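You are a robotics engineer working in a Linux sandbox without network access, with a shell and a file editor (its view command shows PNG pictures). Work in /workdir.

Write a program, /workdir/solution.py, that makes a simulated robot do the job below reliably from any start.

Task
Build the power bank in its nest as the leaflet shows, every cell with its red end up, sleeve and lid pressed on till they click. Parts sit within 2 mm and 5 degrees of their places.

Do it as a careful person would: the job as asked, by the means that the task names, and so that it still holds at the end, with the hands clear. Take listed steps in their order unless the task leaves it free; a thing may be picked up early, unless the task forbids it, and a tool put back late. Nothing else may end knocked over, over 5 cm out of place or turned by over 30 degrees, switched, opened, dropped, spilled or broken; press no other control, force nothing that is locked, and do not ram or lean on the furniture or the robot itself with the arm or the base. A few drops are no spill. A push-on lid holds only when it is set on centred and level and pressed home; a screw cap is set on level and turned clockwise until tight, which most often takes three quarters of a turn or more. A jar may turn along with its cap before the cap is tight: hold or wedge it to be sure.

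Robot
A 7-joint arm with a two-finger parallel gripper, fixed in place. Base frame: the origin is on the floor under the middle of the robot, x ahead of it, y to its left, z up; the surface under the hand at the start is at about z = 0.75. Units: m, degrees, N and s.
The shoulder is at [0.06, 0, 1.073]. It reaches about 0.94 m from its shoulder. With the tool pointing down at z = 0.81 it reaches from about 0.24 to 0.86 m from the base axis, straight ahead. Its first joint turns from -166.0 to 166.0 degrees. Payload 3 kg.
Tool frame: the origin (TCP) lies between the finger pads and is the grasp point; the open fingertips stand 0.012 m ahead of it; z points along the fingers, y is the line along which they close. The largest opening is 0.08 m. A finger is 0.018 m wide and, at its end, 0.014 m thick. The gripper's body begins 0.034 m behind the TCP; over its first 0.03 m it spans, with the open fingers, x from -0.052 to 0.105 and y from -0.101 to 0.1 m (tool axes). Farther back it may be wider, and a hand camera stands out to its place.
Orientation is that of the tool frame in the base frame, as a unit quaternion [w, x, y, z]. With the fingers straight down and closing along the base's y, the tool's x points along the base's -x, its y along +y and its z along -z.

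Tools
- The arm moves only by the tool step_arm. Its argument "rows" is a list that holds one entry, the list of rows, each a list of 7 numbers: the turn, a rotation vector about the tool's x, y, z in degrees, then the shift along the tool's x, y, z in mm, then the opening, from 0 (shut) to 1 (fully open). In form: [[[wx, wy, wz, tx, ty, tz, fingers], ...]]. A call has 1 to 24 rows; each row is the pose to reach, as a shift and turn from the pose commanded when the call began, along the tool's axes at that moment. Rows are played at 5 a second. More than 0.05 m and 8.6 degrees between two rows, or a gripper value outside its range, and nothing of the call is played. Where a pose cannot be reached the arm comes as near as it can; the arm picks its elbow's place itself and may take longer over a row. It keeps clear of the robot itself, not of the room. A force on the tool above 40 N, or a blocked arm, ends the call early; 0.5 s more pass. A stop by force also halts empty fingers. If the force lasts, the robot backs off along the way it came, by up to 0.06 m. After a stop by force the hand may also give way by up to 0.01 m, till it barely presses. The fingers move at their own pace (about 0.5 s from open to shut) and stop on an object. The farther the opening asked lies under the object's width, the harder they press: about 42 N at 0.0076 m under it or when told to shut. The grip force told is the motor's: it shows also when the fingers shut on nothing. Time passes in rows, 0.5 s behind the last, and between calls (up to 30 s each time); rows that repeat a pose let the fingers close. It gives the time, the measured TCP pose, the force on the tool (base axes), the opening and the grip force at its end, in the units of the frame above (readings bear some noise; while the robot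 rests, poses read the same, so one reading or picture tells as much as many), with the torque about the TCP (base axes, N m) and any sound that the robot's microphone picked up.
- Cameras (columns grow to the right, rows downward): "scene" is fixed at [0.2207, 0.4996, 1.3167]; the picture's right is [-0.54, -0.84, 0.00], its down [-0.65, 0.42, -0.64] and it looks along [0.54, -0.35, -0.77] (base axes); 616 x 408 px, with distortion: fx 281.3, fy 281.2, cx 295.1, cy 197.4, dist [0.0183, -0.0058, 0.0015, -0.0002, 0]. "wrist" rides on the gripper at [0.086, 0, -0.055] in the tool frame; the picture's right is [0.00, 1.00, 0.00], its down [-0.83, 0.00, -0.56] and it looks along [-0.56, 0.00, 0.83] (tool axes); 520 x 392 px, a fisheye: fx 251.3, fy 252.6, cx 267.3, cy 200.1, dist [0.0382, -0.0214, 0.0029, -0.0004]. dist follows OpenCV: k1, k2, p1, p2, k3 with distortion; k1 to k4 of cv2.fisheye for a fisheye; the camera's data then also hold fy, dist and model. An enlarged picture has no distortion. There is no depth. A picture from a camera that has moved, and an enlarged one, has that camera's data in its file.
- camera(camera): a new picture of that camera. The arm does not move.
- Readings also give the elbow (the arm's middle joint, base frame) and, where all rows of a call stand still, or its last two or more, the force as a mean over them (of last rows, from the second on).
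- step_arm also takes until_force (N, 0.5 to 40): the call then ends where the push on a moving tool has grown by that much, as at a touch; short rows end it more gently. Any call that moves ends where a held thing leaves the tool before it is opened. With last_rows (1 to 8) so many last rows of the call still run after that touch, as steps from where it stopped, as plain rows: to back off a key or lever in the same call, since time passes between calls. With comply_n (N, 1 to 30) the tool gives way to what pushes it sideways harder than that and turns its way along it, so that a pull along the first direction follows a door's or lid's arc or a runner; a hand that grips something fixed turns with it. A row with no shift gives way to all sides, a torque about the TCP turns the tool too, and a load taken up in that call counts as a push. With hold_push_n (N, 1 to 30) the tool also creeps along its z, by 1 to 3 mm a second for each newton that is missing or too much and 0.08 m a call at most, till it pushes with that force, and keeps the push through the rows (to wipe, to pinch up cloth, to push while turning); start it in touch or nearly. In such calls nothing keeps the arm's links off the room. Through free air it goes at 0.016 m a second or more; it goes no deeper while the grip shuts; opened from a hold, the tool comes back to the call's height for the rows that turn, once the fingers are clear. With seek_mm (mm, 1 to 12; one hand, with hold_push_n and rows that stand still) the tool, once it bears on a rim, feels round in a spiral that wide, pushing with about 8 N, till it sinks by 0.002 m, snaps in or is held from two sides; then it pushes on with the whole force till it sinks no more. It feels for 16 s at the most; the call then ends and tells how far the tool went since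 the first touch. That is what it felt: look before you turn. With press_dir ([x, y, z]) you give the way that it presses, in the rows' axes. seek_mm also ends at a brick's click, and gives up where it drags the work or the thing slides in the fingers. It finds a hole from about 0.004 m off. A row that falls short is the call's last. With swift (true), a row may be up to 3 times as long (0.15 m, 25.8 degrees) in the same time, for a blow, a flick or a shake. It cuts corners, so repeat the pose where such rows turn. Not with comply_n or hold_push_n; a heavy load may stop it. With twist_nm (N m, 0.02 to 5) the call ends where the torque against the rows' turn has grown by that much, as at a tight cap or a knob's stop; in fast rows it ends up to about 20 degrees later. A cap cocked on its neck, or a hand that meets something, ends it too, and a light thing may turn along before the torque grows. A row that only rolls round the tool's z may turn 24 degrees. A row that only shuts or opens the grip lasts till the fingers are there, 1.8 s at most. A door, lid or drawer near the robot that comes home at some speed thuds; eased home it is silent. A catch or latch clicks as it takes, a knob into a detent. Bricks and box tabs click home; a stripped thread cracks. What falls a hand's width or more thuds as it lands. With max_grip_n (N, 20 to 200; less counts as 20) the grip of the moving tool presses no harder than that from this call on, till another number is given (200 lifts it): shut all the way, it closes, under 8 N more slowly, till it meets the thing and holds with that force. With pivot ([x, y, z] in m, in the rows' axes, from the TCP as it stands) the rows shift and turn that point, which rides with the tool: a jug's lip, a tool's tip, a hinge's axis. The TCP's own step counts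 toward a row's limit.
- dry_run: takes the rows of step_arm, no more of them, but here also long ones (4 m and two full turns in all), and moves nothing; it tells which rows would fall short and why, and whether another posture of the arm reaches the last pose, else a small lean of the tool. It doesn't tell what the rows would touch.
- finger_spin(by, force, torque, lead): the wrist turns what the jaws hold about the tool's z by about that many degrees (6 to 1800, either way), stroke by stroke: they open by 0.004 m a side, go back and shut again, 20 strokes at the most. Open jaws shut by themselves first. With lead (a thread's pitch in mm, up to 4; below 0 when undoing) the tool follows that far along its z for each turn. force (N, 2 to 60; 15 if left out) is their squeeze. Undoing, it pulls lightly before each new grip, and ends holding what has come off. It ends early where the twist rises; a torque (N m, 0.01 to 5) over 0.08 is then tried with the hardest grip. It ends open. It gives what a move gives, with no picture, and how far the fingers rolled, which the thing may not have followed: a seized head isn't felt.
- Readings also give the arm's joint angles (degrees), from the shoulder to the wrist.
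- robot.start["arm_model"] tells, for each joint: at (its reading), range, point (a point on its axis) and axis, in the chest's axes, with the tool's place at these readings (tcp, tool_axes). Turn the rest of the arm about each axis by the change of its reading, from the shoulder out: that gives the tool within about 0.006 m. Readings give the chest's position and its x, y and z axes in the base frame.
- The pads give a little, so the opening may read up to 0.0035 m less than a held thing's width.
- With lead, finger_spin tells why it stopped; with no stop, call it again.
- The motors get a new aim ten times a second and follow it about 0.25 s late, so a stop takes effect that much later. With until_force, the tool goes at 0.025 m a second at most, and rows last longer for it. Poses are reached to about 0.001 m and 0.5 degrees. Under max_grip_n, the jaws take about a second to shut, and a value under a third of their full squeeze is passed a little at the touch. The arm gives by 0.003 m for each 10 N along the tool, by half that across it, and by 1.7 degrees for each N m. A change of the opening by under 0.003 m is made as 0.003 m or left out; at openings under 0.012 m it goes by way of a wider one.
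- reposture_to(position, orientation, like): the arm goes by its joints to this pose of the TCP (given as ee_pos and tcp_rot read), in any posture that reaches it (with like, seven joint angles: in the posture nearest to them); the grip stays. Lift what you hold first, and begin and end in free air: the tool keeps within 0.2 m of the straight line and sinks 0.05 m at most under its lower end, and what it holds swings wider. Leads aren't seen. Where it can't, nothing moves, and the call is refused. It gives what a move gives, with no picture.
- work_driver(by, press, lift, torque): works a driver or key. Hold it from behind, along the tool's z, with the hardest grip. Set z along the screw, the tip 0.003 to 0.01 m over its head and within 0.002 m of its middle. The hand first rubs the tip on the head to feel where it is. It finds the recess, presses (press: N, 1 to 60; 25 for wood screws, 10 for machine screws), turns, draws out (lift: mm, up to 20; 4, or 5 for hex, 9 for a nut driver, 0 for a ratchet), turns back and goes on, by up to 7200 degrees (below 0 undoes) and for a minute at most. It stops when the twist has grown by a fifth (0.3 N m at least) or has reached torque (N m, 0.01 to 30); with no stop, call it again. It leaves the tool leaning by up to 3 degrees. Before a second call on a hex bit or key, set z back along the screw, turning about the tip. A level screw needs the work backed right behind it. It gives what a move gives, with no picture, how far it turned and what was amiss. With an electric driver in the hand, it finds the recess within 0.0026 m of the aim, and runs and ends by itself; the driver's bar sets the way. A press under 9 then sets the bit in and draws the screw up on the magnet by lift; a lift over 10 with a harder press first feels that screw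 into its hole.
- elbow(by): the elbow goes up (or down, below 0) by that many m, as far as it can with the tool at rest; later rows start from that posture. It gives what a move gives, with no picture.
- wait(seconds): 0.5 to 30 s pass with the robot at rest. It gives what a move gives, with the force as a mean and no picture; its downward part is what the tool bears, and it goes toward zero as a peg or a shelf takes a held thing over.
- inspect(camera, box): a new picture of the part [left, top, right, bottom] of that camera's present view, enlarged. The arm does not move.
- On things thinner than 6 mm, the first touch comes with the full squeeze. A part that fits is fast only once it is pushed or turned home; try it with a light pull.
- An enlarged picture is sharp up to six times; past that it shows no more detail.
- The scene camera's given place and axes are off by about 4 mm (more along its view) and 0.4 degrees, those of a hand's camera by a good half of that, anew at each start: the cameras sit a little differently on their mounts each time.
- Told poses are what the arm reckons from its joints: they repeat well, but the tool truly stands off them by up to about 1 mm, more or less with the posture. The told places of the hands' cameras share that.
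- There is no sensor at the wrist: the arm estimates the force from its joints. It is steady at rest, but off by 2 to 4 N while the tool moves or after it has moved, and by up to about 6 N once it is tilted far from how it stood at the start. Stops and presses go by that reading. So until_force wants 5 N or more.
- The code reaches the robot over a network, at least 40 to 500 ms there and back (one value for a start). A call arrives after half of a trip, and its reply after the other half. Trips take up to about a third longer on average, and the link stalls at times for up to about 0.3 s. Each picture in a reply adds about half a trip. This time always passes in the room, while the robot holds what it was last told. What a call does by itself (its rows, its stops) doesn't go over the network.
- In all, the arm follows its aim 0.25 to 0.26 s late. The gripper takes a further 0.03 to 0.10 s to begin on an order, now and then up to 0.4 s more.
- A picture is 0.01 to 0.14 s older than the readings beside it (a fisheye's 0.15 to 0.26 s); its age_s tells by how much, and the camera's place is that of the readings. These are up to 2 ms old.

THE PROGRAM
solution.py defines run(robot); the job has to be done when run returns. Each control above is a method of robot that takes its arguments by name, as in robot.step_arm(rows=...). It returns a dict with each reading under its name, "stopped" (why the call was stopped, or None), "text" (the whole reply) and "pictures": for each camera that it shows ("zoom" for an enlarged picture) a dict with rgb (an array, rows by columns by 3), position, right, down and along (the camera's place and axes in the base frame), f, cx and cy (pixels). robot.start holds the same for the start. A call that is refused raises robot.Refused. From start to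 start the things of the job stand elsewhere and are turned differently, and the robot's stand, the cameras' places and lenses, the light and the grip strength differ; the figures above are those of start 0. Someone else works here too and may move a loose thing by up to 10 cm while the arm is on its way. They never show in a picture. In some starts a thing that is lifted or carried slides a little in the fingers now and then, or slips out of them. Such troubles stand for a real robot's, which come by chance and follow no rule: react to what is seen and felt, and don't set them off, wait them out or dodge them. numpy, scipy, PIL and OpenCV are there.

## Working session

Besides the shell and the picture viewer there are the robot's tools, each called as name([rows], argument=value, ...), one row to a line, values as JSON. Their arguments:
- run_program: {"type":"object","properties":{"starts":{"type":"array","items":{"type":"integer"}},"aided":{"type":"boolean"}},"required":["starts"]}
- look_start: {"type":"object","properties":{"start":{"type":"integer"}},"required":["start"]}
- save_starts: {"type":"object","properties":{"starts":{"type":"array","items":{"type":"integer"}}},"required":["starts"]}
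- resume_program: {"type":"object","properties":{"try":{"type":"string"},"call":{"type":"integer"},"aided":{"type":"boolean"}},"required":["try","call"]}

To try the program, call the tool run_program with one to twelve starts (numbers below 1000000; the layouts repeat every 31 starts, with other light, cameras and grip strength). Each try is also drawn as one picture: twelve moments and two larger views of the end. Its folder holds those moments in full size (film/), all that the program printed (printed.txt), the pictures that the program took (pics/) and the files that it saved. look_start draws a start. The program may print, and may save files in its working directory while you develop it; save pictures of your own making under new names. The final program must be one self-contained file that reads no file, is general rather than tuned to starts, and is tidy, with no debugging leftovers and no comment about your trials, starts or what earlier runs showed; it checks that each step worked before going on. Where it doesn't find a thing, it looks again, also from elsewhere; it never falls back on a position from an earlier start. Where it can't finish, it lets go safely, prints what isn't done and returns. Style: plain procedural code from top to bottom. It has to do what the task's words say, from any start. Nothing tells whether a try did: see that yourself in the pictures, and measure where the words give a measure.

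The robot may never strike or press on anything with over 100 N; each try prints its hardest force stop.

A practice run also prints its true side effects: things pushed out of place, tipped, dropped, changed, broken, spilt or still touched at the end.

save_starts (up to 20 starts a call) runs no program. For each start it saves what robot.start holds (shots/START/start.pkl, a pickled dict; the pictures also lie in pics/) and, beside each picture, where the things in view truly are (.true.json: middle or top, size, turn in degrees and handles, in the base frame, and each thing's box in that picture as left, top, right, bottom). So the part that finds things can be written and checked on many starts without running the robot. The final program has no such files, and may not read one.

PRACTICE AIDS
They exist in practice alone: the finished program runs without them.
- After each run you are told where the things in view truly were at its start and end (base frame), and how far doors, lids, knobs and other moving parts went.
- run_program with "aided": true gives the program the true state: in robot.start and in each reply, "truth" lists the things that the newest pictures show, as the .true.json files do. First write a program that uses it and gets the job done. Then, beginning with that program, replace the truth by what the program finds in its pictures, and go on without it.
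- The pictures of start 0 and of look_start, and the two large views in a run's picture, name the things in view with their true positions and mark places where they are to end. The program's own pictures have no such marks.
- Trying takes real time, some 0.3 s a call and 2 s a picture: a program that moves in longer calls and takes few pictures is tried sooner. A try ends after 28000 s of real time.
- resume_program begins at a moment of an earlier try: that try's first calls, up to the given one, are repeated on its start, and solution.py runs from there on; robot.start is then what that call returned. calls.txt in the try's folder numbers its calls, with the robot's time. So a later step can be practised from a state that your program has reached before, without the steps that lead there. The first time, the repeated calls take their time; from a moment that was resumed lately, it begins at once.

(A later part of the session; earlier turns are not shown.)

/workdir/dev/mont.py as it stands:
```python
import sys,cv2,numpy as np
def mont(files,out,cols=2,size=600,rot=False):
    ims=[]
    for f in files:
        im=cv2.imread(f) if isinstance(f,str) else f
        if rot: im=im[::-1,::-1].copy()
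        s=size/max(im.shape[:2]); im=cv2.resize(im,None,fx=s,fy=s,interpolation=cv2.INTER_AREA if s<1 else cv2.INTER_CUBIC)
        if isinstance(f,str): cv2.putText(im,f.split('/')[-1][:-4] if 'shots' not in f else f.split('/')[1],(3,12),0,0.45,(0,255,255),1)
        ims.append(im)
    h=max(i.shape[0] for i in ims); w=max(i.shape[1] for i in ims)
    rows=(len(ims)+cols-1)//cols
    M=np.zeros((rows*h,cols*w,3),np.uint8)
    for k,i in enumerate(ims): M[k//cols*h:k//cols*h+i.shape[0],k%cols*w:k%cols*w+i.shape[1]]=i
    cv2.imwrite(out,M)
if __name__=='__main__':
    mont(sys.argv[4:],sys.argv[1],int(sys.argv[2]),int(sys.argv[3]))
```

```bash
cd /workdir; cat src/60_plan.py src/70_handle.py src/80_job.py
```

```text
# ---------------------------------------------------------------- choosing grasps and places

RACK_SLOTS = [(-0.14, 0.04 + 0.034 * i) for i in range(6)]
RACK_HEIGHT, REST_HEIGHT = 4.2 * MM, 11 * MM
PLATE_REST = (-0.025, 0.165)
FIXTURES = [
    (shift(0.2, 0, -0.05), np.array([0.43, 1.0, 0.05])),                            # the bench
    (shift(-0.14, 0.125, 0.002), np.array([0.04, 0.105, 0.002])),                   # the cell rack
    (shift(*PLATE_REST, 0.0015), np.array([0.03, 0.03, 0.0015])),                   # the plate's rest
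    (shift(*PLATE_REST, 0.005), np.array([0.017, 0.027, 0.005])),
    (shift(0.19) @ turn("y", 35) @ shift(0.1, 0, 0.16), np.array([0.1, 1.0, 0.18])),  # the leaflets
    (shift(0, -0.6, 0.04), np.array([0.2, 0.205, 0.04])),                           # other work, right and left
    (shift(0, 0.6, 0.021), np.array([0.2, 0.215, 0.021])),
]
# What the fingers close on, in mm: its length, width and top, and how far down they take it to seat
# it and to shift it about.
HANDLES = {"plate": (69, 47, 1.5, 3.6, 3.6), "spacer": (69, 47, 20, 9.5, 14), "cap": (69, 47, 12, 9, 10.3),
           "board": (42, 13.6, 16.5, 9.5, 12.5), "sleeve": (75, 53, 72, 15, 15), "lid": (75, 53, 11, 5.3, 9.3)}


def obstacles(job, without=()):
    boxes = [(job.bench @ pose, half) for pose, half in FIXTURES] + boxes_of("nest", job.nest)
    for part in job.built + job.loose:
        if not any(part is other for other in without):
            boxes += boxes_of(part.name, part.pose)
    return boxes


def hand_fits(job, tool, opening, boxes, room=0.3 * MM):
    return (gap_to(apply(tool, finger_points(opening)), boxes).min() > room
            and gap_to(apply(tool, PALM_POINTS), boxes).min() > room + 5 * MM)


def is_upright(pose):
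    return pose[2, 2] > 0.9


def grasp_of(pose, width, cost):
    spare = 1.7 * MM if abs(width - 2 * CELL_RADIUS) < MM else 12 * MM
    return SimpleNamespace(pose=pose, width=width, cost=cost, opening=min(width + spare, FULL_OPENING))


def grasps_from_above(length, width, tips, leans, offsets, cost=0.0):
    """Grasps across the width of a level frame, with the fingers' lowest point at a given height."""
    grasps = []
    for flip in (0, 180):
        for lean in leans:
            angle = np.radians(abs(lean))
            height = tips + (7.5 * np.cos(angle) + 4.5 * np.sin(angle) + 4.5) * MM
            for offset in np.array(offsets) * (length / 2 - 10 * MM):
                pose = turn("z", flip) @ shift(offset, 0, height) @ turn("y", -lean) @ DOWN
                grasps.append(grasp_of(pose, width, cost + abs(lean) / 8 + abs(offset) / (10 * MM)))
    return grasps


def turned(grasps, frame):
    return [SimpleNamespace(**{**vars(grasp), "pose": frame @ grasp.pose}) for grasp in grasps]


def upright_grasps(name, seating):
    length, width, top, seat_depth, shift_depth = np.array(HANDLES[name]) * MM
    tips = top - (seat_depth if seating else shift_depth)
    leans, offsets = ((0, -10, 10), (0, 0.4, -0.4)) if seating else ((0, -15, 15, -25, -33, -42), (0, 0.5, 1, -0.6))
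    grasps = grasps_from_above(length, width, tips, leans, offsets)
    if not (seating and name == "sleeve"):
        grasps += turned(grasps_from_above(width, length, tips, leans, offsets, 2.5), turn("z", 90))
    return grasps


def lying_grasps(name):
    """Grasps from above on a cell or the sleeve that lies with its y, or the sleeve's x, up."""
    level = pose_of(rotation=[[0, 1, 0], [0, 0, 1], [1, 0, 0]])
    if name == "cell":
        grasps = grasps_from_above(CELL_LENGTH, 2 * CELL_RADIUS, -4.5 * MM, (0, -12, 12, -25), (0, 0.6, -0.6))
        return turned(grasps, shift(z=CELL_LENGTH / 2) @ level)
    grasps = []
    for roll, width, height in ((0, 75, 53), (180, 75, 53), (90, 53, 75), (-90, 53, 75)):
        flat = grasps_from_above(72 * MM, width * MM, (height / 2 - 20) * MM, (0, -15, 15, -30), (0, 0.6, -0.6))
        grasps += turned(flat, turn("z", roll) @ shift(z=36 * MM) @ level)
    return grasps


def upending_grasps(name):
    """Grasps on the top end with the hand at 45 degrees, so that it leans as much with the part
    lying as with the part standing."""
    leaning = turn("z", -90) @ turn("y", -45) @ DOWN
    if name == "cell":
        return [grasp_of(shift(0, 6.2 * MM, CELL_LENGTH + 1.5 * MM) @ leaning, 2 * CELL_RADIUS, 0)]
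    return [grasp_of(turn("z", roll) @ shift(0, (height / 2 - 11) * MM, 64 * MM) @ leaning, width * MM, 0)
            for roll, width, height in ((0, 75, 53), (180, 75, 53), (90, 53, 75), (-90, 53, 75))]


def seating_grasps(name):
    return upending_grasps(name) if name == "cell" else upright_grasps(name, True)


def backed(tool, by):
    return tool @ shift(z=-by)


def pick_cost(job, pose, grasp, boxes):
    tool = pose @ grasp.pose
    if tool[2, 2] > -0.6 or abs(tool[2, 1]) > 0.3 or not within_reach(job, tool):
        return np.inf
    if not all(hand_fits(job, backed(tool, by), grasp.opening, boxes) for by in (0, 20 * MM, 60 * MM)):
        return np.inf
    costs = postures(job, [backed(tool, 65 * MM), tool, raised(tool, 30 * MM)])[1]
    return grasp.cost + costs.min(initial=np.inf)


def place_cost(job, pose, grasp, boxes):
    tool = pose @ grasp.pose
    if not within_reach(job, tool) or not hand_fits(job, tool, grasp.width + 1.7 * MM, boxes):
        return np.inf
    return postures(job, [raised(tool, 40 * MM), tool])[1].min(initial=np.inf)


def cheapest(options, cost_of, enough=8):
    """The cheapest of (lower bound, option) pairs, found without costing them all; None if none will do."""
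    best, best_cost, found = None, np.inf, 0
    for bound, option in sorted(options, key=lambda pair: pair[0]):
        if bound >= best_cost or found >= enough:
            break
        cost = cost_of(option)
        found += np.isfinite(cost)
        if cost < best_cost:
            best, best_cost = option, cost
    return best, best_cost


def best_move(job, part, grasps, places, without=(), then=None):
    """The grasp and the place, out of (cost, pose) pairs, that suit each other and the arm best.
    then(pose) adds what the next step would cost from a place."""
    boxes = obstacles(job, [part, *without])
    chosen, later = {}, {}

    def cost_of_place(index, grasp):
        bound, pose = places[index]
        cost = bound + place_cost(job, pose, grasp, boxes)
        if then and np.isfinite(cost):
            if index not in later:
                later[index] = then(pose)
            cost += later[index]
        return cost

    def cost_of_grasp(grasp):
        cost = pick_cost(job, part.pose, grasp, boxes)
        if not np.isfinite(cost):
            return cost
        options = [(bound, index) for index, (bound, _) in enumerate(places)]
        chosen[id(grasp)], more = cheapest(options, lambda index: cost_of_place(index, grasp), 24 if not then else 6)
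        return cost + more

    grasp, cost = cheapest([(grasp.cost, grasp) for grasp in grasps], cost_of_grasp, 4)
    return grasp and SimpleNamespace(grasp=grasp, place=places[chosen[id(grasp)]][1], cost=cost)


def next_pick_cost(job, part, grasps):
    """What taking the part with one of these grasps would cost, as a function of where it is put."""
    boxes = obstacles(job, [part])
    return lambda pose: cheapest([(g.cost, g) for g in grasps], lambda g: pick_cost(job, pose, g, boxes), 2)[1]


def free_places(job, part, attitude, bearings, radius):
    """Poses on the bare bench, with their costs: the roomier and the nearer to a radius from the
    shoulder the cheaper. The attitude is turned to these bearings from the shoulder's line."""
    points = apply(attitude, points_of(part.name))
    attitude = shift(*-points.mean(0)[:2], -points[:, 2].min()) @ attitude
    spots = apply(job.bench, [[x, y, 0] for x in np.arange(-0.16, 0.13, 0.02) for y in np.arange(-0.3, 0.31, 0.02)])
    boxes = obstacles(job, [part])[1:]
    room = gap_to(spots + 5 * MM * UP, boxes)
    costs = (np.abs(np.linalg.norm((spots - job.shoulder)[:, :2], axis=1) - radius) / 0.05
             + np.maximum(0, 0.12 - room) / 0.02 + np.linalg.norm(spots - part.pose[:3, 3], axis=1) / 0.2)
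    places, taken = [], []
    for i in np.argsort(costs):
        if room[i] > 0.045 and len(taken) < 14 and all(np.linalg.norm(spots[i] - spot) > 0.035 for spot in taken):
            taken.append(spots[i])
            for bearing, cost in bearings:
                pose = shift(*spots[i]) @ turn("z", heading(spots[i] - job.shoulder) + bearing) @ attitude
                if gap_to(apply(pose, points_of(part.name)), boxes).min() > 10 * MM:
                    places.append((costs[i] + cost, pose))
    return places


def free_slots(job, cell):
    """The empty slots of the rack, as poses of a cell that lies there either way round."""
    places = []
    for x, y in RACK_SLOTS:
        middle = job.bench @ shift(x, y, RACK_HEIGHT + CELL_RADIUS)
        away = [np.linalg.norm(middle_of(part) - middle[:3, 3]) for part in job.loose if part is not cell]
        if min(away, default=1) > 25 * MM:
            cost = np.linalg.norm(middle_of(cell) - middle[:3, 3]) / 0.1
            places += [(cost, middle @ turn("z", way) @ turn("x", 90) @ shift(z=-CELL_LENGTH / 2)) for way in (90, -90)]
    return places


def middle_of(part):
    return apply(part.pose, BODIES[part.name][0][0])


def attitude_of(pose):
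    """How a part rests, with its heading taken out: that of its x when upright, else that of its z."""
    return turn("z", -heading(pose[:3, 0] if is_upright(pose) else pose[:3, 2])) @ pose_of(rotation=pose[:3, :3])


def handier_move(job, part, without=(), then=None):
    """A move that brings a part nearer to being seated: turned round, stood up or fetched nearer."""
    name, any_way = part.name, [(bearing, 0) for bearing in range(0, 360, 45)]
    seatable = then or next_pick_cost(job, part, seating_grasps(name))
    if name == "cell":
        grasps = lying_grasps(name) if not is_upright(part.pose) else []
        return best_move(job, part, grasps, free_slots(job, part), without, seatable)
    if name != "sleeve" or is_upright(part.pose):
        places = free_places(job, part, np.eye(4), any_way, 0.62)
        return best_move(job, part, upright_grasps(name, False), places, without, seatable)
    places = free_places(job, part, np.eye(4), [(bearing, 0) for bearing in range(0, 360, 30)], 0.66)
    move = best_move(job, part, upending_grasps(name), places, without, seatable)
    if move and move.cost < 14:
        return move
    toward_robot = [(180 + off, abs(abs(off) - 30) / 30) for off in (-50, -30, 0, 30, 50)]
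    places = free_places(job, part, attitude_of(part.pose), toward_robot, 0.70)
    upendable = then or next_pick_cost(job, part, upending_grasps(name))
    return best_move(job, part, lying_grasps(name), places, without, upendable) or move


# ---------------------------------------------------------------- taking and putting

def in_the_way(job, without):
    return [box for part in job.built + job.loose if part is not without for box in boxes_of(part.name, part.pose)]


def measure(job, view, part, spread):
    """Fits a resting part anew, or raises Trouble if it isn't there."""
    pose, support = fit_part([seen_past(view, in_the_way(job, part) + held_boxes(job, view))], part.name, part.pose, spread)
    note(part.name, pose, support, part.pose)  # DEV
    if support < 0.55:
        raise Trouble(f"the {part.name} is not where it was")
    part.pose = pose


def held_boxes(job, view):
    return boxes_of(job.held.name, view.tool @ job.held.pose) if job.held else []


def measure_held(job, view):
    """Finds how the held part sits between the fingers."""
    held = job.held
    for spread in ([2, 0.6, 2, 0.5, 4, 0.6], [8, 1, 8, 1, 14, 1]):
        pose, support = fit_part([view], held.name, view.tool @ held.pose, spread, view.tool @ shift(z=6 * MM),
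                                 np.array([0, 0, 0, 0.3, 0, 0.3]))
        note("held " + held.name, inverse(view.tool) @ pose, support, held.pose)  # DEV
        if support > 0.6:
            held.pose = inverse(view.tool) @ pose
            return
    raise Trouble(f"the {held.name} can't be made out in the hand")


def look_at_held(job):
    measure_held(job, look(job, corners_of(job.held.name, job.tool @ job.held.pose)))


def pick(job, part, grasp):
    """Goes to a part, measuring it twice on the way, takes it and lifts it clear."""
    tool = part.pose @ grasp.pose
    travel(job, backed(tool, 70 * MM), [tool, raised(tool, 30 * MM)])
    job.fingers = grasp.opening
    move(job, backed(tool, 65 * MM), rest=2)
    measure(job, look(job, corners_of(part.name, part.pose, 12 * MM)), part, [6, 6, 0.8, 0, 0, 6])
    move(job, backed(part.pose @ grasp.pose, 30 * MM), 12 * MM)
    measure(job, look(job, corners_of(part.name, part.pose)), part, [1.5, 1.5, 0.5, 0, 0, 1.5])
    tool = part.pose @ grasp.pose
    move_exactly(job, backed(tool, 22 * MM))
    if move(job, job.aim @ shift(z=22 * MM), 2.5 * MM, guard=7, rest=1) and distance(job.tool, tool) > 2 * MM:
        move(job, backed(job.aim, 30 * MM), 10 * MM)
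        raise Trouble(f"the fingers met something on the way to the {part.name}")
    move_exactly(job, tool, 0.6 * MM)
    set_fingers(job, 0)
    if abs(job.opening - grasp.width + MM) > 2.5 * MM:
        set_fingers(job, grasp.opening)
        move(job, backed(job.aim, 30 * MM), 10 * MM)
        raise Trouble(f"the {part.name} was not gripped")
    job.loose = [other for other in job.loose if other is not part]
    job.held = SimpleNamespace(name=part.name, pose=inverse(job.tool) @ part.pose, width=job.opening)
    move(job, raised(job.aim, 30 * MM), 6 * MM)


def let_go(job, spare):
    """Opens the fingers a little and draws them up and away. Gives the part as it was left."""
    part = SimpleNamespace(name=job.held.name, pose=job.tool @ job.held.pose)
    width, job.held = job.held.width, None
    set_fingers(job, width + spare)
    move(job, backed(job.aim, 26 * MM), 5 * MM)
    return part


def tool_for(job, place):
    return place @ inverse(job.held.pose)


def put_down(job, place):
    """Sets the held part on the bench or in the rack."""
    travel(job, raised(tool_for(job, place), 30 * MM), [tool_for(job, place)])
    look_at_held(job)
    move_exactly(job, raised(tool_for(job, place), 16 * MM))
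    move(job, raised(job.aim, -13 * MM), 3 * MM, guard=7)
    move(job, raised(job.aim, -6 * MM), 0.8 * MM, guard=5)
    part = let_go(job, 2.4 * MM if job.held.name == "cell" else 8 * MM)
    part.pose = place
    job.loose.append(part)


def release_height(job, seat):
    """How far above its seat the held part has to be let go for the fingers to stay clear."""
    boxes = obstacles(job)
    for height in np.arange(0, 30, 0.25) * MM:
        tool = raised(tool_for(job, seat), height)
        if all(gap_to(apply(tool, finger_points(job.held.width + spare)), boxes).min() > 0.7 * MM
               for spare in (0, 2.5 * MM, 5 * MM)):
            break
    return height


def insert(job, seat, entry):
    """Lowers the held part onto its seat, which it begins to enter so far above it. Where it lands on a rim,
    it is lifted and tried a little to the side."""
    for dx, dy in np.array([(0, 0), (1, 0), (-1, 0), (0, 1), (0, -1), (1, 1), (-1, -1), (1, -1), (-1, 1)]) * 1.2 * MM:
        move(job, raised(tool_for(job, seat), entry + 6 * MM), 12 * MM)
        look_at_held(job)
        height = release_height(job, seat)
        tool = tool_for(job, seat @ shift(dx, dy))
        move_exactly(job, raised(tool, max(entry, height) + 2 * MM))
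        deep = height - (1.5 * MM if height == 0 else 0)
        touched = move(job, raised(job.aim, deep - max(entry, height) - 2 * MM), 1.2 * MM, guard=7, rest=1)
        left = (job.tool @ job.held.pose)[2, 3] - seat[2, 3]
        print(f"insert {job.held.name} release {height*1e3:.1f} left {left*1e3:.1f} touched {touched}", job.reply["contact_force"], (inverse(seat) @ job.tool @ job.held.pose)[:2, 3] * 1e3)  # DEV
        if not touched or left < max(height + 1.5 * MM, entry - 3.5 * MM):
            return
    raise Trouble(f"the {job.held.name} does not go in")


# ---------------------------------------------------------------- the job

# Per part, in mm over the bench: its underside when seated, and when it begins to enter.
LEVELS = {"plate": (9, 18), "spacer": (10.6, 18), "cell": (10.6, 30.6), "cap": (70.6, 75.6), "board": (80.1, 82.6),
          "sleeve": (18, 82.6), "lid": (85, 97)}


def built(job, name):
    return [part for part in job.built if part.name == name]


def level_at(job, pose, name):
    return shift(*pose[:2, 3], job.bench[2, 3] + LEVELS[name][0] * MM) @ turn("z", heading(pose[:3, 0]))


def seat_of(job, name):
    """Where the next part belongs, going by the parts that take it."""
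    if name == "cell":
        holes = [built(job, "spacer")[0].pose @ shift(x * MM, y * MM) for x, y in HOLES]
        empty = [hole for hole in holes if all(distance(hole, cell.pose) > 15 * MM for cell in built(job, "cell"))]
        return level_at(job, empty[0], name)
    base = {"cap": "spacer", "board": "cap", "sleeve": "cap", "lid": "sleeve"}.get(name)
    return level_at(job, built(job, base)[0].pose if base else job.nest, name)


def seat_choices(job, name):
    seat = seat_of(job, name)
    if name == "cell":
        return [(0, raised(seat, 14 * MM) @ turn("z", way)) for way in range(0, 360, 20)]
    return [(0, raised(seat, 12 * MM if name == "plate" else 0) @ turn("z", way)) for way in (0, 180)]


def fetch(job, name):
    """Gets a part into the hand so that it can be seated, first putting it handier if need be."""
    for _ in range(5):
        part = next_part(job, name)
        seats = seat_choices(job, name)
        plan = best_move(job, part, seating_grasps(name), seats)
        if plan and (plan.cost < 12 or getattr(part, "handled", False)):
            print("fetch", name, round(plan.cost, 1), round(plan.grasp.cost, 1))  # DEV
            pick(job, part, plan.grasp)
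            return plan
        sleeves = [other for other in job.loose if other.name == "sleeve" and other is not part]
        detour = None
        if sleeves and not best_move(job, part, seating_grasps(name), seats, sleeves):
            detour = handier_move(job, part)
        elif not sleeves or plan:
            detour = handier_move(job, part)
        if not detour and sleeves:
            part = sleeves[0]
            detour = handier_move(job, part)
        if not detour:
            raise Trouble(f"no way to take the {name}")
        print("detour", part.name, round(detour.cost, 1), round(detour.grasp.cost, 1), (inverse(job.bench) @ detour.place)[:3, 3])  # DEV
        pick(job, part, detour.grasp)
        put_down(job, detour.place)
        job.loose[-1].handled = True
    raise Trouble(f"the {name} could not be put handy")


def next_part(job, name):
    parts = [part for part in job.loose if part.name == name]
    if not parts:
        raise Trouble(f"no {name} is to be seen")
    return min(parts, key=lambda part: apply(inverse(job.bench), middle_of(part))[1])


def set_in_place(job, name):
    plan = fetch(job, name)
    way = turn("z", heading((inverse(seat_of(job, name)) @ plan.place)[:3, 0]))
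    seat = seat_of(job, name) @ way
    entry = (LEVELS[name][1] - LEVELS[name][0]) * MM
    tool = tool_for(job, seat)
    top = max(apply(part.pose, points_of(part.name))[:, 2].max() for part in job.built) if job.built else job.bench[2, 3] + RIM
    above = (entry + 12 * MM) if name == "cell" else top - seat[2, 3] + 18 * MM
    if name == "cell":
        above = top - seat[2, 3] + 10 * MM
        aside = np.zeros(3)
    else:
        aside = 55 * MM * unit(tool[:3, 0] * [1, 1, 0])
    travel(job, shift(*aside) @ raised(tool, above), [raised(tool, entry)])
    base = SimpleNamespace(name="nest", pose=job.nest)
    if name in ("cell", "cap", "board", "sleeve", "lid"):
        base = built(job, {"cell": "spacer", "cap": "spacer", "board": "cap", "sleeve": "cap", "lid": "sleeve"}[name])[0]
    if name == "cell":
        move(job, raised(tool, entry + 14 * MM), 12 * MM)
    view = look(job, np.concatenate([corners_of(base.name, base.pose), corners_of(name, job.tool @ job.held.pose)]))
    measure_held(job, view)
    measure(job, view, base, [1.5, 1.5, 0.7, 0, 0, 1])
    if base.name == "nest":
        job.nest = base.pose
    seat = seat_of(job, name) @ way
    if name != "cell":
        move(job, raised(tool_for(job, seat), above), 15 * MM)
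    insert(job, seat, entry)
    if name == "sleeve":
        for force in (7, 7, 10, 15):  # DEV
            move(job, raised(job.aim, -8 * MM), 0.6 * MM, guard=force, rest=1); print(job.reply["text"])  # DEV
    part = let_go(job, 5 * MM)
    part.pose = seat
    job.built.append(part)
    move(job, backed(job.aim, 30 * MM), 15 * MM)
    view = look(job, corners_of(name, part.pose, 12 * MM))
    try:
        measure(job, view, part, [2, 2, 4, 1, 1, 2])
    except Trouble as trouble:
        print(trouble)
    if name == "lid":
        set_fingers(job, 22 * MM)
        top = seat @ shift(z=23 * MM) @ DOWN
        move(job, raised(top, 10 * MM), 12 * MM)
        for force in (7, 10, 10, 10):  # DEV
            move(job, raised(job.aim, -16 * MM), 0.7 * MM, guard=force, rest=1); print(job.reply["text"])  # DEV
        move(job, raised(top, 60 * MM), 12 * MM)
        measure(job, look(job, corners_of(name, part.pose, 12 * MM)), part, [2, 2, 4, 1, 1, 2])


def run(robot):
    job = SimpleNamespace(robot=robot, held=None, loose=[], built=[], mounts=[], correction=np.eye(4))
    take_reading(job, robot.start)
    job.aim, job.fingers = job.tool, FULL_OPENING
    job.shoulder = np.array(robot.start["chest position"]) + robot.start["arm_model"]["point"][0]
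    job.lens = view_of(robot.start["pictures"]["wrist"])
    job.mount = inverse(job.tool) @ job.lens.told
    find_bench(job)
    survey(job)
    calibrate(job)
    for name in ["plate", "spacer"] + ["cell"] * 6 + ["cap", "board", "sleeve", "lid"]:
        for attempt in range(3):
            print("=====", name, job.reply["clock"])  # DEV
            try:
                set_in_place(job, name)
                break
            except Trouble as trouble:
                print("TROUBLE", trouble)
                if job.held:
                    return
                survey(job)
```

```bash
cd /workdir; ls runs; cat runs/007_start0/printed.txt | head -260; cat dev/lib.py dev/views.py
```

```text
003_start0
004_start0
005_start0
006_start0
007_start0
  view 1 t=3.1
  view 2 t=6.3
  fit nest [0.6658, 0.3356, 0.7507] d [0. 0. 0.] [ 0. -0. -0.] s 0.84
  view 3 t=10.3
  fit nest [0.6655, 0.3353, 0.7508] d [0. 0. 0.] [-0.  0. -0.] s 0.90
  view 4 t=16.5
  fit nest [0.6651, 0.3353, 0.7505] d [0. 0. 0.] [-0.  0.  0.] s 0.97
  view 5 t=20.8
  fit nest [0.6652, 0.3351, 0.7503] d [0. 0. 0.] [ 0.  0. -0.] s 0.90
  view 6 t=24.2
  fit nest [0.6654, 0.3354, 0.7504] d [0. 0. 0.] [-0.  0.  0.] s 0.98
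calib [-0.142  0.175 -0.018] [0.171 0.015 0.007] [0.665 0.335 0.75 ] 0.9170045149644943
===== plate 33.4
fetch plate 0.3 0.0
  view 7 t=37.7
  fit plate [0.6402, 0.5001, 0.7613] d [0.2 0.1 0.3] [0.  0.  0.1] s 0.98
  view 8 t=40.4
  fit plate [0.64, 0.5006, 0.7616] d [-0.2  0.5  0.3] [ 0.  0. -0.] s 0.98
  view 9 t=56.5
  fit held plate [0.0003, -0.0003, 0.0103] d [-0.  -0.2  0. ] [ 0.1 -0.  -0. ] s 0.97
  fit nest [0.6652, 0.3354, 0.751] d [-0.2  0.1  0.8] [ 0.  0. -0.] s 0.95
  view 10 t=60.2
  fit held plate [0.0005, -0.0004, 0.0101] d [ 0.3 -0.  -0.1] [0.1 0.1 0. ] s 0.98
insert plate release 12.0 left 11.8 touched False [1.4, 2.0, 1.5] [-0.37   0.241]
  view 11 t=70.8
  fit plate [0.6652, 0.3353, 0.7598] d [-0.  -0.1  0.6] [-0.1  0.1  0.1] s 0.97
===== spacer 70.8
detour spacer 11.7 5.6 [-0.02 -0.28  0.  ]
  view 12 t=80.4
  fit spacer [0.7546, 0.5057, 0.7515] d [0.6 0.7 1.5] [ 0.   0.  -0.3] s 0.98
  view 13 t=83.1
  fit spacer [0.7543, 0.5059, 0.7513] d [-0.2  0.2 -0.2] [ 0.  0. -0.] s 0.98
  view 14 t=101.5
  fit held spacer [-0.0087, -0.0002, 0.0175] d [-0.5 -0.2 -0.3] [-0.1  0.2 -0.2] s 0.95
fetch spacer 0.3 0.0
  view 15 t=120.4
  fit spacer [0.6463, 0.0553, 0.7512] d [0.4 0.1 1. ] [ 0.  0. -0.] s 0.95
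  view 16 t=123.1
  fit spacer [0.6461, 0.0552, 0.7513] d [-0.1 -0.2  0.1] [0. 0. 0.] s 0.96
  view 17 t=141.4
  fit held spacer [0.0001, -0.0003, 0.0226] d [-0.  -0.2  0.3] [-0.   0.1 -0. ] s 0.92
  fit nest [0.6652, 0.3356, 0.7508] d [-0.   0.3 -0.3] [0.  0.  0.1] s 0.83
  view 18 t=145.2
  fit held spacer [0.0002, -0.0003, 0.0226] d [ 0.1  0.  -0.1] [-0.   0.1  0. ] s 0.94
insert spacer release 0.0 left 1.4 touched False [-0.5, -0.7, 5.8] [-0.065 -0.052]
  view 19 t=158.4
  fit spacer [0.6653, 0.3352, 0.7626] d [ 0.1 -0.5  1.8] [-0.3 -0.1 -0. ] s 0.91
===== cell 158.4
detour cell 0.6 0.0 [-0.108  0.04   0.013]
  view 20 t=164.4
  fit cell [0.4926, 0.3755, 0.7626] d [ 0.1  0.5 -0.4] [0.  0.  0.1] s 0.90
  view 21 t=167.1
  fit cell [0.492, 0.3754, 0.7627] d [-0.6 -0.1  0.1] [ 0. -0.  0.] s 0.90
  view 22 t=185.1
  fit held cell [-0.0327, -0.0003, 0.0063] d [ 0.2 -0.1 -1. ] [ 0.   0.6 -0.2] s 1.00
fetch cell 0.3 0
  view 23 t=200.3
  fit cell [0.559, 0.375, 0.7623] d [ 1.2 -0.1 -1.3] [0. 0. 0.] s 0.97
  view 24 t=203.1
  fit cell [0.5585, 0.375, 0.7628] d [-0.5  0.   0.5] [0.  0.  0.1] s 1.00
  view 25 t=226.0
  fit held cell [0.0425, 0.0001, 0.0498] d [ 0.2 -0.5 -1.4] [ 0.1  0.5 -0.1] s 1.00
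  fit spacer [0.6662, 0.3352, 0.7612] d [ 0.9  0.1 -1.3] [0.  0.  0.3] s 0.74
  view 26 t=228.3
  fit held cell [0.0424, 0.0002, 0.0498] d [-0.1  0.2  0. ] [-0.1 -0.2  0.1] s 1.00
insert cell release 0.0 left 0.8 touched True [2.2, -0.6, 1.3] [-0.143 -0.162]
  view 27 t=241.1
  fit cell [0.6774, 0.3132, 0.7608] d [ 0.1 -0.1 -0. ] [0.5 0.7 0. ] s 0.92
===== cell 241.1
fetch cell 0.3 0
  view 28 t=252.0
  fit cell [0.5584, 0.4096, 0.7625] d [ 0.9  0.6 -0.5] [0. 0. 0.] s 0.95
  view 29 t=254.7
  fit cell [0.558, 0.4096, 0.7628] d [-0.4  0.   0.3] [-0.  0.  0.] s 1.00
  view 30 t=272.0
  fit held cell [0.0426, -0.0008, 0.0495] d [ 0.2 -0.6 -1.9] [ 0.2  1.6 -0.3] s 0.80
  fit spacer [0.6666, 0.335, 0.7615] d [ 0.4 -0.2  0.2] [ 0.  -0.   0.5] s 0.71
  view 31 t=274.3
  fit held cell [0.0425, -0.0007, 0.0494] d [-0.1  0.1 -0.2] [ 0.   0.1 -0. ] s 0.82
insert cell release 7.8 left 7.5 touched False [1.8, 0.1, 0.9] [-0.237 -0.28 ]
  view 32 t=284.7
  fit cell [0.6552, 0.3132, 0.7609] d [-0.8  0.4  0.1] [0.9 0.6 0. ] s 0.95
===== cell 284.7
detour cell 0.6 0.0 [-0.108  0.108  0.013]
  view 33 t=290.4
  fit cell [0.4953, 0.4434, 0.7623] d [ 2.8  0.4 -0.7] [0.  0.  0.1] s 0.90
  view 34 t=293.1
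  fit cell [0.4949, 0.4432, 0.7625] d [-0.4 -0.2  0.2] [0.  0.  0.1] s 0.92
  view 35 t=312.4
  fit held cell [-0.0324, -0.0004, 0.0065] d [-0.  -0.5 -1. ] [ 0.   0.7 -0. ] s 1.00
fetch cell 0.3 0
  view 36 t=332.3
  fit cell [0.5587, 0.4432, 0.7624] d [ 0.9  0.1 -1.2] [-0.   0.  -0.2] s 0.95
  view 37 t=335.2
  fit cell [0.558, 0.4431, 0.7628] d [-0.7 -0.1  0.3] [-0.  -0.   0.1] s 1.00
  view 38 t=356.1
  fit held cell [0.0425, -0.0006, 0.0501] d [-0.1 -0.5 -1.6] [ 0.1  0.7 -0.2] s 0.92
  fit spacer [0.6667, 0.3341, 0.7615] d [ 0.2 -0.9  0.1] [ 0.  -0.  -0.4] s 0.67
  view 39 t=358.4
  fit held cell [0.0418, -0.0004, 0.0512] d [-0.7  0.2  1.2] [-0.1 -1.2  0.1] s 0.92
insert cell release 12.8 left 18.1 touched True [1.0, -0.7, -2.8] [-0.262 -0.535]
  view 40 t=366.1
  fit held cell [0.0415, -0.0006, 0.0515] d [-0.3 -0.2  0.3] [ 0.1 -0.3 -0.2] s 0.96
insert cell release 12.5 left 12.2 touched False [1.2, -0.1, -1.3] [1.546 0.186]
  view 41 t=375.7
  fit cell [0.6772, 0.3336, 0.7604] d [-0.5 -0.7 -0.4] [ 0.3 -0.3  0. ] s 0.89
===== cell 375.7
fetch cell 0.3 0
  view 42 t=386.1
  fit cell [0.5515, 0.4808, 0.764] d [-6.   3.8  1. ] [0.  0.  0.8] s 0.70
  view 43 t=388.8
  fit cell [0.5514, 0.4809, 0.7641] d [-0.   0.1  0.1] [ 0.  -0.  -0.1] s 0.79
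TROUBLE the cell was not gripped
  view 44 t=403.7
===== cell 403.7
detour sleeve 4.2 0.0 [ 0.104 -0.326  0.026]
  view 45 t=411.0
  fit sleeve [0.5788, 0.1696, 0.7772] d [ 0.3 -0.9  1.2] [ 0.  -0.   0.6] s 0.90
  view 46 t=413.7
  fit sleeve [0.5788, 0.1699, 0.7774] d [0.  0.3 0.2] [-0.  0. -0.] s 0.97
  view 47 t=431.7
  fit held sleeve [0.0365, -0.0002, 0.019] d [ 0.8 -0.2  0.2] [-0.1 -0.1  0.1] s 0.87
detour sleeve 3.5 0 [-0.02 -0.28  0.  ]
  view 48 t=449.1
  fit sleeve [0.7708, 0.0087, 0.7759] d [ 0.3 -0.3 -0.8] [0.  0.  0.1] s 0.83
  view 49 t=451.7
  fit sleeve [0.7704, 0.0092, 0.7762] d [-0.4  0.5  0.3] [ 0.  -0.  -0.1] s 0.73
  view 50 t=474.5
  fit held sleeve [0.0354, -0.0008, 0.0558] d [ 1.1 -0.9 -0.4] [-0.2  0.2 -0.1] s 1.00
detour sleeve 2.0 0.0 [-0.02 -0.28  0.  ]
  view 51 t=497.6
  fit sleeve [0.6461, 0.0551, 0.7502] d [ 0.2 -0.2 -0. ] [0.  0.  0.3] s 0.87
  view 52 t=500.3
  fit sleeve [0.646, 0.0549, 0.7506] d [-0.1 -0.2  0.5] [0.  0.  0.2] s 0.97
  view 53 t=513.9
  fit held sleeve [0.0003, -0.0003, 0.0688] d [ 0.5  0.1 -0.5] [-0.2  1.  -0.2] s 0.88
detour sleeve 2.0 0.0 [-0.02 -0.28  0.  ]
  view 54 t=528.9
  fit sleeve [0.646, 0.0555, 0.7502] d [ 0.1  0.3 -0. ] [ 0.   0.  -0.1] s 0.86
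  view 55 t=531.6
  fit sleeve [0.6459, 0.0554, 0.7505] d [-0.  -0.1  0.4] [0.  0.  0.1] s 0.96
  view 56 t=542.2
  fit held sleeve [-0.0002, -0.0001, 0.0689] d [-0.  -0.  -0.2] [-0.2  0.2  0.2] s 0.88
detour sleeve 2.0 0.0 [-0.02 -0.28  0.  ]
  view 57 t=557.3
  fit sleeve [0.646, 0.0552, 0.7501] d [ 0.1 -0.  -0.1] [ 0.   0.  -0.1] s 0.86
  view 58 t=560.0
  fit sleeve [0.646, 0.0548, 0.7506] d [ 0.  -0.4  0.5] [0.  0.  0.1] s 0.90
  view 59 t=570.5
  fit held sleeve [0.0003, 0.0005, 0.0684] d [ 0.2 -0.  -1. ] [-0.3  1.   0.2] s 0.84
TROUBLE the cell could not be put handy
  view 60 t=585.7
===== cell 585.7
detour sleeve 2.0 0.0 [-0.02 -0.28  0.  ]
  view 61 t=595.0
  fit sleeve [0.6462, 0.0559, 0.7501] d [ 0.2 -0.1  0.1] [ 0.  0. -0.] s 0.87
  view 62 t=597.7
  fit sleeve [0.6463, 0.0558, 0.7506] d [ 0.1 -0.1  0.5] [0.  0.  0.1] s 0.97
  view 63 t=612.5
  fit held sleeve [-0.0005, -0.0001, 0.0683] d [-0.4  0.1 -0.2] [-0.1  0.2  0.5] s 0.83
detour sleeve 2.0 0.0 [-0.02 -0.28  0.  ]
  view 64 t=627.5
  fit sleeve [0.6466, 0.0546, 0.7506] d [ 0.7 -0.7  0.4] [0.  0.  0.4] s 0.92
  view 65 t=630.2
  fit sleeve [0.6466, 0.0547, 0.7506] d [0.  0.1 0.1] [ 0.   0.  -0.2] s 0.97
  view 66 t=640.8
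  fit held sleeve [-0.0002, 0.0001, 0.0691] d [-0.5  0.2 -0.1] [-0.2  0.2  0.1] s 0.82
detour sleeve 2.0 0.0 [-0.02 -0.28  0.  ]
  view 67 t=660.0
  fit sleeve [0.6464, 0.0551, 0.7503] d [ 0.5 -0.2  0.1] [0. 0. 0.] s 0.87
  view 68 t=662.8
  fit sleeve [0.6467, 0.0549, 0.7508] d [ 0.2 -0.1  0.5] [0.  0.  0.1] s 0.94
  view 69 t=675.4
  fit held sleeve [-0.0002, -0.0002, 0.0707] d [-0.3 -0.5  1.9] [0.3 1.2 0.7] s 0.89
detour sleeve 2.0 0.0 [-0.02 -0.28  0.  ]
  view 70 t=695.0
  fit sleeve [0.6458, 0.0555, 0.7505] d [-0.1  0.3  0.3] [0.  0.  0.2] s 0.86
  view 71 t=697.7
  fit sleeve [0.646, 0.0554, 0.7506] d [ 0.2 -0.2  0.2] [0.  0.  0.1] s 0.91
  view 72 t=713.3
  fit held sleeve [-0.0006, 0.0003, 0.0682] d [-0.4  0.6 -0.6] [-0.9  0.1 -0. ] s 0.86
detour sleeve 2.0 0.0 [-0.02 -0.28  0.  ]
  view 73 t=732.2
  fit sleeve [0.6464, 0.055, 0.7502] d [ 0.5 -0.2  0. ] [0.  0.  0.1] s 0.87
  view 74 t=734.9
  fit sleeve [0.6465, 0.0548, 0.7507] d [ 0.1 -0.2  0.5] [0.  0.  0.1] s 0.97
  view 75 t=748.6
  fit held sleeve [-0.0007, -0.0002, 0.069] d [-0.8  0.2 -0.1] [-0.2  0.1  0.1] s 0.81
TROUBLE the cell could not be put handy
  view 76 t=767.2
===== cell 767.2
detour sleeve 2.0 0.0 [-0.02 -0.28  0.  ]
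  view 77 t=776.6
  fit sleeve [0.6456, 0.0552, 0.7504] d [0.6 0.2 0.4] [0.  0.  0.6] s 0.85
  view 78 t=779.3
  fit sleeve [0.6454, 0.0552, 0.7505] d [-0.2 -0.   0.1] [0. 0. 0.] s 0.97
  view 79 t=790.3
  fit held sleeve [0.0001, -0.0001, 0.0683] d [ 0.2 -0.4 -0.8] [-0.1  0.9  0.2] s 0.88
detour sleeve 2.0 0.0 [-0.02 -0.28  0.  ]
  view 80 t=805.0
  fit sleeve [0.6459, 0.0553, 0.7501] d [ 0.   0.1 -0.1] [ 0.   0.  -0.1] s 0.87
  view 81 t=807.7
  fit sleeve [0.646, 0.0551, 0.7506] d [ 0.1 -0.2  0.5] [0.  0.  0.2] s 0.94
  view 82 t=822.7
  fit held sleeve [-0.0004, 0.0, 0.0708] d [-0.8 -0.4  1.8] [0.1 0.9 0.7] s 0.96
detour sleeve 2.0 0.0 [-0.02 -0.28  0.  ]
  view 83 t=837.8
  fit sleeve [0.6465, 0.0542, 0.7505] d [ 0.6 -1.   0.3] [0.  0.  0.6] s 0.88
  view 84 t=840.5
  fit sleeve [0.6464, 0.0544, 0.7507] d [-0.1  0.1  0.2] [ 0.   0.  -0.2] s 0.99
  view 85 t=854.2
  fit held sleeve [0.0004, -0.0001, 0.0689] d [ 0.5 -0.4 -0.4] [-0.   1.   0.2] s 0.87
detour sleeve 2.0 0.0 [-0.02 -0.28  0.  ]
  view 86 t=868.9
  fit sleeve [0.6462, 0.056, 0.7503] d [0.3 0.7 0.1] [ 0.   0.  -0.2] s 0.88
  view 87 t=871.7
  fit sleeve [0.6465, 0.0556, 0.7504] d [ 0.3 -0.4  0.1] [0.  0.  0.1] s 0.97
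  view 88 t=885.4
  fit held sleeve [-0.0002, 0.0004, 0.0682] d [-0.5  0.4 -0.4] [-0.6  0.1  0.1] s 0.85
detour sleeve 2.0 0.0 [-0.02 -0.28  0.  ]
  view 89 t=904.5
  fit sleeve [0.6465, 0.0549, 0.7503] d [ 0.6 -0.3  0.1] [ 0.   0.  -0.1] s 0.86
  view 90 t=907.3
  fit sleeve [0.6464, 0.0548, 0.7507] d [-0.1 -0.1  0.3] [0.  0.  0.2] s 0.99
  view 91 t=918.9
  fit held sleeve [0.0, -0.0001, 0.0683] d [ 0.2 -0.2 -0.3] [0.  0.9 0.3] s 0.88
TROUBLE the cell could not be put handy
  view 92 t=932.9
===== cell 932.9
detour sleeve 2.0 0.0 [-0.02 -0.28  0.  ]
  view 93 t=942.0
  fit sleeve [0.6456, 0.055, 0.7502] d [ 0.6 -0.   0.2] [0.  0.  0.4] s 0.84
  view 94 t=944.6
  fit sleeve [0.6458, 0.0548, 0.7508] d [ 0.2 -0.2  0.6] [0. 0. 0.] s 0.99
  view 95 t=959.4
  fit held sleeve [-0.0004, 0.0, 0.0691] d [-0.3  0.2  0.1] [-0.3  0.2  0.1] s 0.85
detour sleeve 2.0 0.0 [-0.02 -0.28  0.  ]
  view 96 t=978.7
  fit sleeve [0.6462, 0.0552, 0.7504] d [ 0.3 -0.   0.3] [ 0.   0.  -0.2] s 0.82
  view 97 t=981.4
  fit sleeve [0.6461, 0.0551, 0.7506] d [-0.1 -0.1  0.1] [0.  0.  0.1] s 0.99
  view 98 t=995.2
  fit held sleeve [-0.0001, -0.0001, 0.0685] d [ 0.3 -0.3 -0.3] [-0.   0.9  0.2] s 0.88
detour sleeve 2.0 0.0 [-0.02 -0.28  0.  ]
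  view 99 t=1011.8
  fit sleeve [0.6461, 0.0552, 0.7504] d [ 0.2 -0.   0.2] [ 0.   0.  -0.1] s 0.85
  view 100 t=1014.5
  fit sleeve [0.6458, 0.0551, 0.7508] d [-0.3 -0.1  0.4] [0.  0.  0.1] s 0.96
  view 101 t=1027.1
  fit held sleeve [0.0002, -0.0002, 0.0709] d [-0.4 -0.4  2.1] [-0.   0.7  0.6] s 0.92
detour sleeve 2.0 0.0 [-0.02 -0.28  0.  ]
  view 102 t=1042.5
  fit sleeve [0.6462, 0.0543, 0.7503] d [ 0.3 -1.   0.1] [0.  0.  0.5] s 0.86
  view 103 t=1045.2
  fit sleeve [0.6463, 0.054, 0.7508] d [ 0.1 -0.3  0.5] [ 0.  0. -0.] s 0.96
  view 104 t=1061.0
  fit held sleeve [-0.0003, -0.0005, 0.0709] d [-0.3 -0.7  1.9] [0.3 1.2 0.7] s 0.86
detour sleeve 2.0 0.0 [-0.02 -0.28  0.  ]
  view 105 t=1080.4
  fit sleeve [0.6462, 0.0547, 0.7502] d [ 0.3 -0.6 -0. ] [ 0.  0. -0.] s 0.89
import glob,pickle,sys,os
import numpy as np,cv2
np.set_printoptions(precision=2,suppress=True,linewidth=200)
for _f in sorted(glob.glob('/workdir/src/*.py')): exec(compile(open(_f).read(),_f,'exec'))
sys.path.insert(0,'/workdir/dev')
from mont import mont
def draw(view,items,up=1):
    im=np.clip(255*(view.image[...,::-1]/255.)**0.8,0,255).astype(np.uint8).copy()
    if up!=1: im=cv2.resize(im,None,fx=up,fy=up,interpolation=cv2.INTER_CUBIC)
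    for name,pose in items:
        p=edge_profiles(view,name,pose,pose,0.001)
        if p is None: continue
        for u in project(view,p.points)[:,[1,3]].reshape(-1,2): cv2.circle(im,tuple(int(v) for v in ((u+.5)*up-.5)*16),10,(0,255,255),-1,cv2.LINE_AA,4)
    return im
def load(f):
    d=pickle.load(open(f,'rb'));d['pic']['rgb']=cv2.imdecode(d['pic']['rgb'],1)[...,::-1];st=SimpleNamespace(**d['state'])
    v=view_of(d['pic'],st.correction);v.tool=v.told@inverse(st.mount);v.boxes=hand_boxes(v.tool,st.opening);st.truth=d['truth'];st.clock=d['clock']
    return v,st
# views.py RUN cols size n n n...  -> pics/a.png with the model state *before* the fit drawn if n ends with +
from lib import *
run=glob.glob(f'/workdir/runs/{sys.argv[1]}*')[0];ims=[]
for a in sys.argv[4:]:
    v,st=load(f"{run}/v{int(a.rstrip('+')):03d}.pkl")
    items=[(p.name,p.pose) for p in st.loose+st.built]+([(st.held.name,v.tool@st.held.pose)] if st.held else [])
    im=draw(v,items if a.endswith('+') else []);cv2.putText(im,a,(5,20),0,.7,(0,255,0),2);ims.append(im)
mont(ims,'/workdir/pics/a.png',int(sys.argv[2]),int(sys.argv[3]))
```

```bash
cd /workdir/dev; python views.py 007 3 520 33 34+ 35 36 37+ 42+ 43+ 38+ 39+; awk '$1>285 && $1<395' ../runs/007_start0/moves.txt | cut -c1-200
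```

```text
288.0 swing [0.5248, 0.4434, 0.8405] err [-0.2  0.4  0. ] F [-0.2, 0.6, 0.6] open 0.0218 q [  42   34    1  106   -1   40 -136]  
289.3 move [0.525, 0.4438, 0.8356] err [0.  0.8 0.1] F [0.6, -0.7, -0.8] open 0.0189 q [  42   35    1  106   -1   40 -136]  
292.0 move [0.5279, 0.4435, 0.8005] err [0.1 0.  0.7] F [1.6, 0.3, 0.6] open 0.0189 q [  42   39    2  105   -2   37 -136]  
294.5 move [0.5276, 0.4433, 0.7924] err [ 0.2 -0.1  0.4] F [1.1, 0.2, -0.3] open 0.0189 q [  42   40    2  104   -2   36 -135]  
295.5 move [0.5275, 0.4436, 0.7912] err [ 0.3  0.2 -0.5] F [2.8, -1.2, -0.2] open 0.0189 q [  42   40    2  105   -2   35 -136]  
296.6 move [0.5277, 0.4435, 0.7923] err [ 0.6  0.2 -0.1] F [3.0, 0.3, -0.4] open 0.0189 q [  42   40    2  105   -2   36 -136]  
297.7 move [0.5272, 0.443, 0.7922] err [ 0.4 -0.2  0.1] F [1.6, 2.2, -0.4] open 0.0189 q [  42   40    2  104   -2   36 -136]  
298.7 move [0.5277, 0.4436, 0.7922] err [0.7 0.1 0.2] F [-0.8, 1.3, 0.2] open 0.0189 q [  42   40    2  105   -2   35 -135]  
301.4 move [0.5273, 0.4436, 0.7702] err [0.3 0.1 0.2] F [1.4, -0.6, 0.5] open 0.0189 q [  42   42    2  104   -2   34 -135]  
302.4 move [0.5273, 0.4435, 0.7701] err [-0.1  0.1  0.1] F [2.3, 0.1, -0.9] open 0.0189 q [  42   42    2  104   -2   34 -136]  
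303.9 move [0.5272, 0.4435, 0.7701] err [-0.2  0.1  0.1] F [2.3, 0.1, -0.9] open 0.017 q [  42   42    2  104   -2   34 -136]  
305.8 move [0.5271, 0.4431, 0.8001] err [-0.3 -0.3  0.1] F [2.3, -0.2, 0.2] open 0.017 q [  41   39    2  105   -2   36 -135]  
311.2 swing [0.5254, 0.4428, 0.8012] err [-0.  -0.1  0. ] F [0.6, 0.1, -0.5] open 0.017 q [ 43  38   0 105   0  36  43]  
313.9 move [0.5257, 0.4437, 0.7855] err [ 0.4  0.3 -0.2] F [0.6, -1.2, 0.9] open 0.017 q [ 44  40   0 105  -1  34  44]  
315.0 move [0.5249, 0.4426, 0.7854] err [-0.1 -0.6 -0.5] F [0.2, 0.2, -0.2] open 0.017 q [ 44  40   0 105  -1  34  44]  
316.0 move [0.525, 0.4439, 0.7867] err [-0.3  0.1  0.5] F [1.2, 1.2, 0.2] open 0.017 q [ 44  40   0 105   0  34  44]  
317.1 move [0.5258, 0.4436, 0.7852] err [ 0.3  0.2 -0.3] F [1.7, 0.5, -0.5] open 0.017 q [ 44  40   0 105  -1  35  44]  
318.2 move [0.5251, 0.4432, 0.7855] err [ 0.  -0.  -0.4] F [2.3, 1.1, -1.5] open 0.017 q [ 44  40   0 105  -1  34  45]  
319.8 move [0.5254, 0.4433, 0.7729] err [0.3 0.1 0. ] F [0.9, 1.4, 1.8] open 0.017 q [ 44  42   0 105  -1  33  45]  
322.1 move [0.5255, 0.4435, 0.7705] err [0.4 0.3 3.6] F [0.8, 0.7, 5.2] open 0.017 q [ 44  42   0 104   0  33  44]  
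324.2 move [0.5253, 0.4435, 0.7703] err [0.2 0.3 3.4] F [0.8, 1.6, 0.4] open 0.019 q [ 44  42   0 104   0  33  44]  
326.1 move [0.5244, 0.443, 0.7928] err [-0.4 -0.3 -0.1] F [0.2, 1.1, -3.3] open 0.019 q [ 44  39   0 106   0  35  44]  
329.9 swing [0.4417, 0.4427, 0.8189] err [-0.  -0.2 -0.4] F [0.1, 3.1, 0.4] open 0.019 q [ 53  28   0 124 -94  35 -41]  
331.1 move [0.4451, 0.4427, 0.8161] err [-0.2 -0.2  0.3] F [-0.3, 2.9, 2.1] open 0.019 q [ 53  29   0 123 -95  35 -41]  
334.0 move [0.4714, 0.4433, 0.7899] err [ 0.4 -0.1  0.1] F [1.4, 2.8, 2.2] open 0.019 q [ 52  34  -1 118 -98  34 -40]  
336.5 move [0.4761, 0.4428, 0.7843] err [ 0.2 -0.4 -0.2] F [-0.6, 2.6, 2.8] open 0.019 q [ 52  36  -1 117 -98  33 -39]  
337.6 move [0.476, 0.4431, 0.7845] err [ 0.2 -0.4 -0.2] F [0.0, 1.6, 1.3] open 0.019 q [ 51  36  -1 117 -97  33 -40]  
340.2 move [0.4914, 0.4432, 0.7691] err [ 0.1 -0.2  0. ] F [-0.4, 4.8, 0.8] open 0.019 q [ 50  39  -1 114 -98  32 -40]  
341.3 move [0.4914, 0.4432, 0.7691] err [-0.1  0.   0.1] F [-0.4, 4.8, 0.9] open 0.019 q [ 50  39  -1 114 -98  32 -40]  
342.8 move [0.4913, 0.4432, 0.7691] err [-0.2  0.   0.1] F [0.6, 3.8, 0.8] open 0.0169 q [ 51  39  -1 114 -99  32 -39]  
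344.4 move [0.4911, 0.4427, 0.7986] err [-0.4 -0.5 -0.4] F [-1.0, 3.5, -0.7] open 0.0169 q [ 50  35  -1 116 -96  32 -43]  
348.3 move [0.491, 0.4432, 0.9585] err [-0.5  0.  -0.5] F [-1.3, 1.9, 0.5] open 0.0169 q [ 47  14   2 124 -76  34 -66]  
352.1 swing [0.6824, 0.3311, 0.9595] err [-0.1 -0.1  0.5] F [2.3, 0.1, -2.6] open 0.0169 q [  16   54    2   56   35   97 -127]  
353.4 move [0.6821, 0.331, 0.9025] err [-0.4 -0.2 -0.2] F [2.8, 0.0, -0.7] open 0.0169 q [  16   58    3   57   34   93 -130]  
354.9 move [0.682, 0.3311, 0.8618] err [-0.5 -0.1  0.3] F [3.5, -2.1, 0.0] open 0.0169 q [  16   61    3   56   34   90 -131]  
357.2 move [0.6826, 0.3296, 0.852] err [ 0.3 -0.5 -0.2] F [2.1, -1.3, -1.3] open 0.0169 q [  16   62    3   56   34   90 -131]  
359.7 move [0.6822, 0.3299, 0.849] err [-0.1 -0.3  0.4] F [3.4, -1.4, -1.3] open 0.0169 q [  16   62    3   57   34   89 -131]  
360.8 move [0.6828, 0.3309, 0.848] err [ 0.4  0.5 -0.3] F [3.1, -2.6, -1.7] open 0.0169 q [  16   62    3   56   34   89 -131]  
361.9 move [0.6822, 0.33, 0.8488] err [ 0.3  0.2 -0. ] F [2.6, -0.1, -2.4] open 0.0169 q [  16   62    3   58   34   88 -132]  
364.1 move [0.6818, 0.3304, 0.8447] err [-0.1  0.6  5.1] F [1.0, -0.7, -2.8] open 0.0169 q [  16   62    3   58   34   88 -132] stopped in row 8: the force on the tool changed by as much as was aske 
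365.0 move [0.6824, 0.3298, 0.8522] err [ 0.1 -0.4 -0.4] F [2.6, 0.1, -1.5] open 0.0169 q [  16   62    3   57   34   89 -131]  
367.5 move [0.6817, 0.3291, 0.8486] err [ 0.2 -0.2 -0.1] F [3.2, 0.3, 0.0] open 0.0169 q [  16   61    3   58   33   88 -131]  
370.0 move [0.6816, 0.3291, 0.8389] err [ 0.1 -0.2 -0.3] F [1.2, -0.1, -1.3] open 0.0169 q [  16   62    3   57   33   88 -131]  
371.4 move [0.6815, 0.3292, 0.8391] err [-0.  -0.1 -0.1] F [1.9, -2.2, -0.7] open 0.0218 q [  16   63    3   57   33   88 -131]  
373.3 move [0.6955, 0.3171, 0.8582] err [-0.1 -0.7  0.4] F [2.0, 1.2, -0.5] open 0.0218 q [  15   64    3   51   32   92 -130]  
374.6 move [0.7122, 0.3038, 0.8793] err [ 0.5 -0.7 -0.1] F [0.9, -1.9, 0.5] open 0.0218 q [  14   68    4   41   32   98 -127]  
378.5 move [0.7118, 0.3041, 0.9087] err [ 0.1 -0.4  0. ] F [0.8, -1.8, -0.6] open 0.0218 q [  13   66    4   41   31  100 -126]  
382.0 swing [0.4413, 0.4768, 0.9083] err [-0.2 -0.2 -0.4] F [-0.5, 2.6, 0.8] open 0.0218 q [ 54  20   2 123 -79  38 -57]  
383.7 move [0.4421, 0.477, 0.819] err [0.6 0.  0.3] F [-0.6, 3.9, 3.2] open 0.0218 q [ 55  32   1 118 -89  36 -45]  
384.9 move [0.4449, 0.4768, 0.815] err [-0.1 -0.2 -0.2] F [-0.2, 2.9, 0.1] open 0.0189 q [ 56  32  -1 118 -89  35 -45]  
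387.6 move [0.4636, 0.4796, 0.7917] err [-0.2 -0.1  0.3] F [-0.2, 3.7, 2.4] open 0.0189 q [ 56  37  -2 114 -92  34 -44]  
390.1 move [0.4693, 0.48, 0.7857] err [-0.1  0.  -0.2] F [-1.2, 3.4, 2.0] open 0.0189 q [ 55  38  -2 113 -92  34 -44]  
392.8 move [0.4845, 0.4799, 0.7702] err [-0.5 -0.2 -0.1] F [0.0, 1.4, 1.2] open 0.0189 q [ 54  41  -2 110 -93  33 -43]  
393.9 move [0.4845, 0.4801, 0.7705] err [-0.5 -0.   0.2] F [0.1, 1.4, 1.3] open 0.0189 q [ 54  41  -2 110 -93  33 -43]  
```

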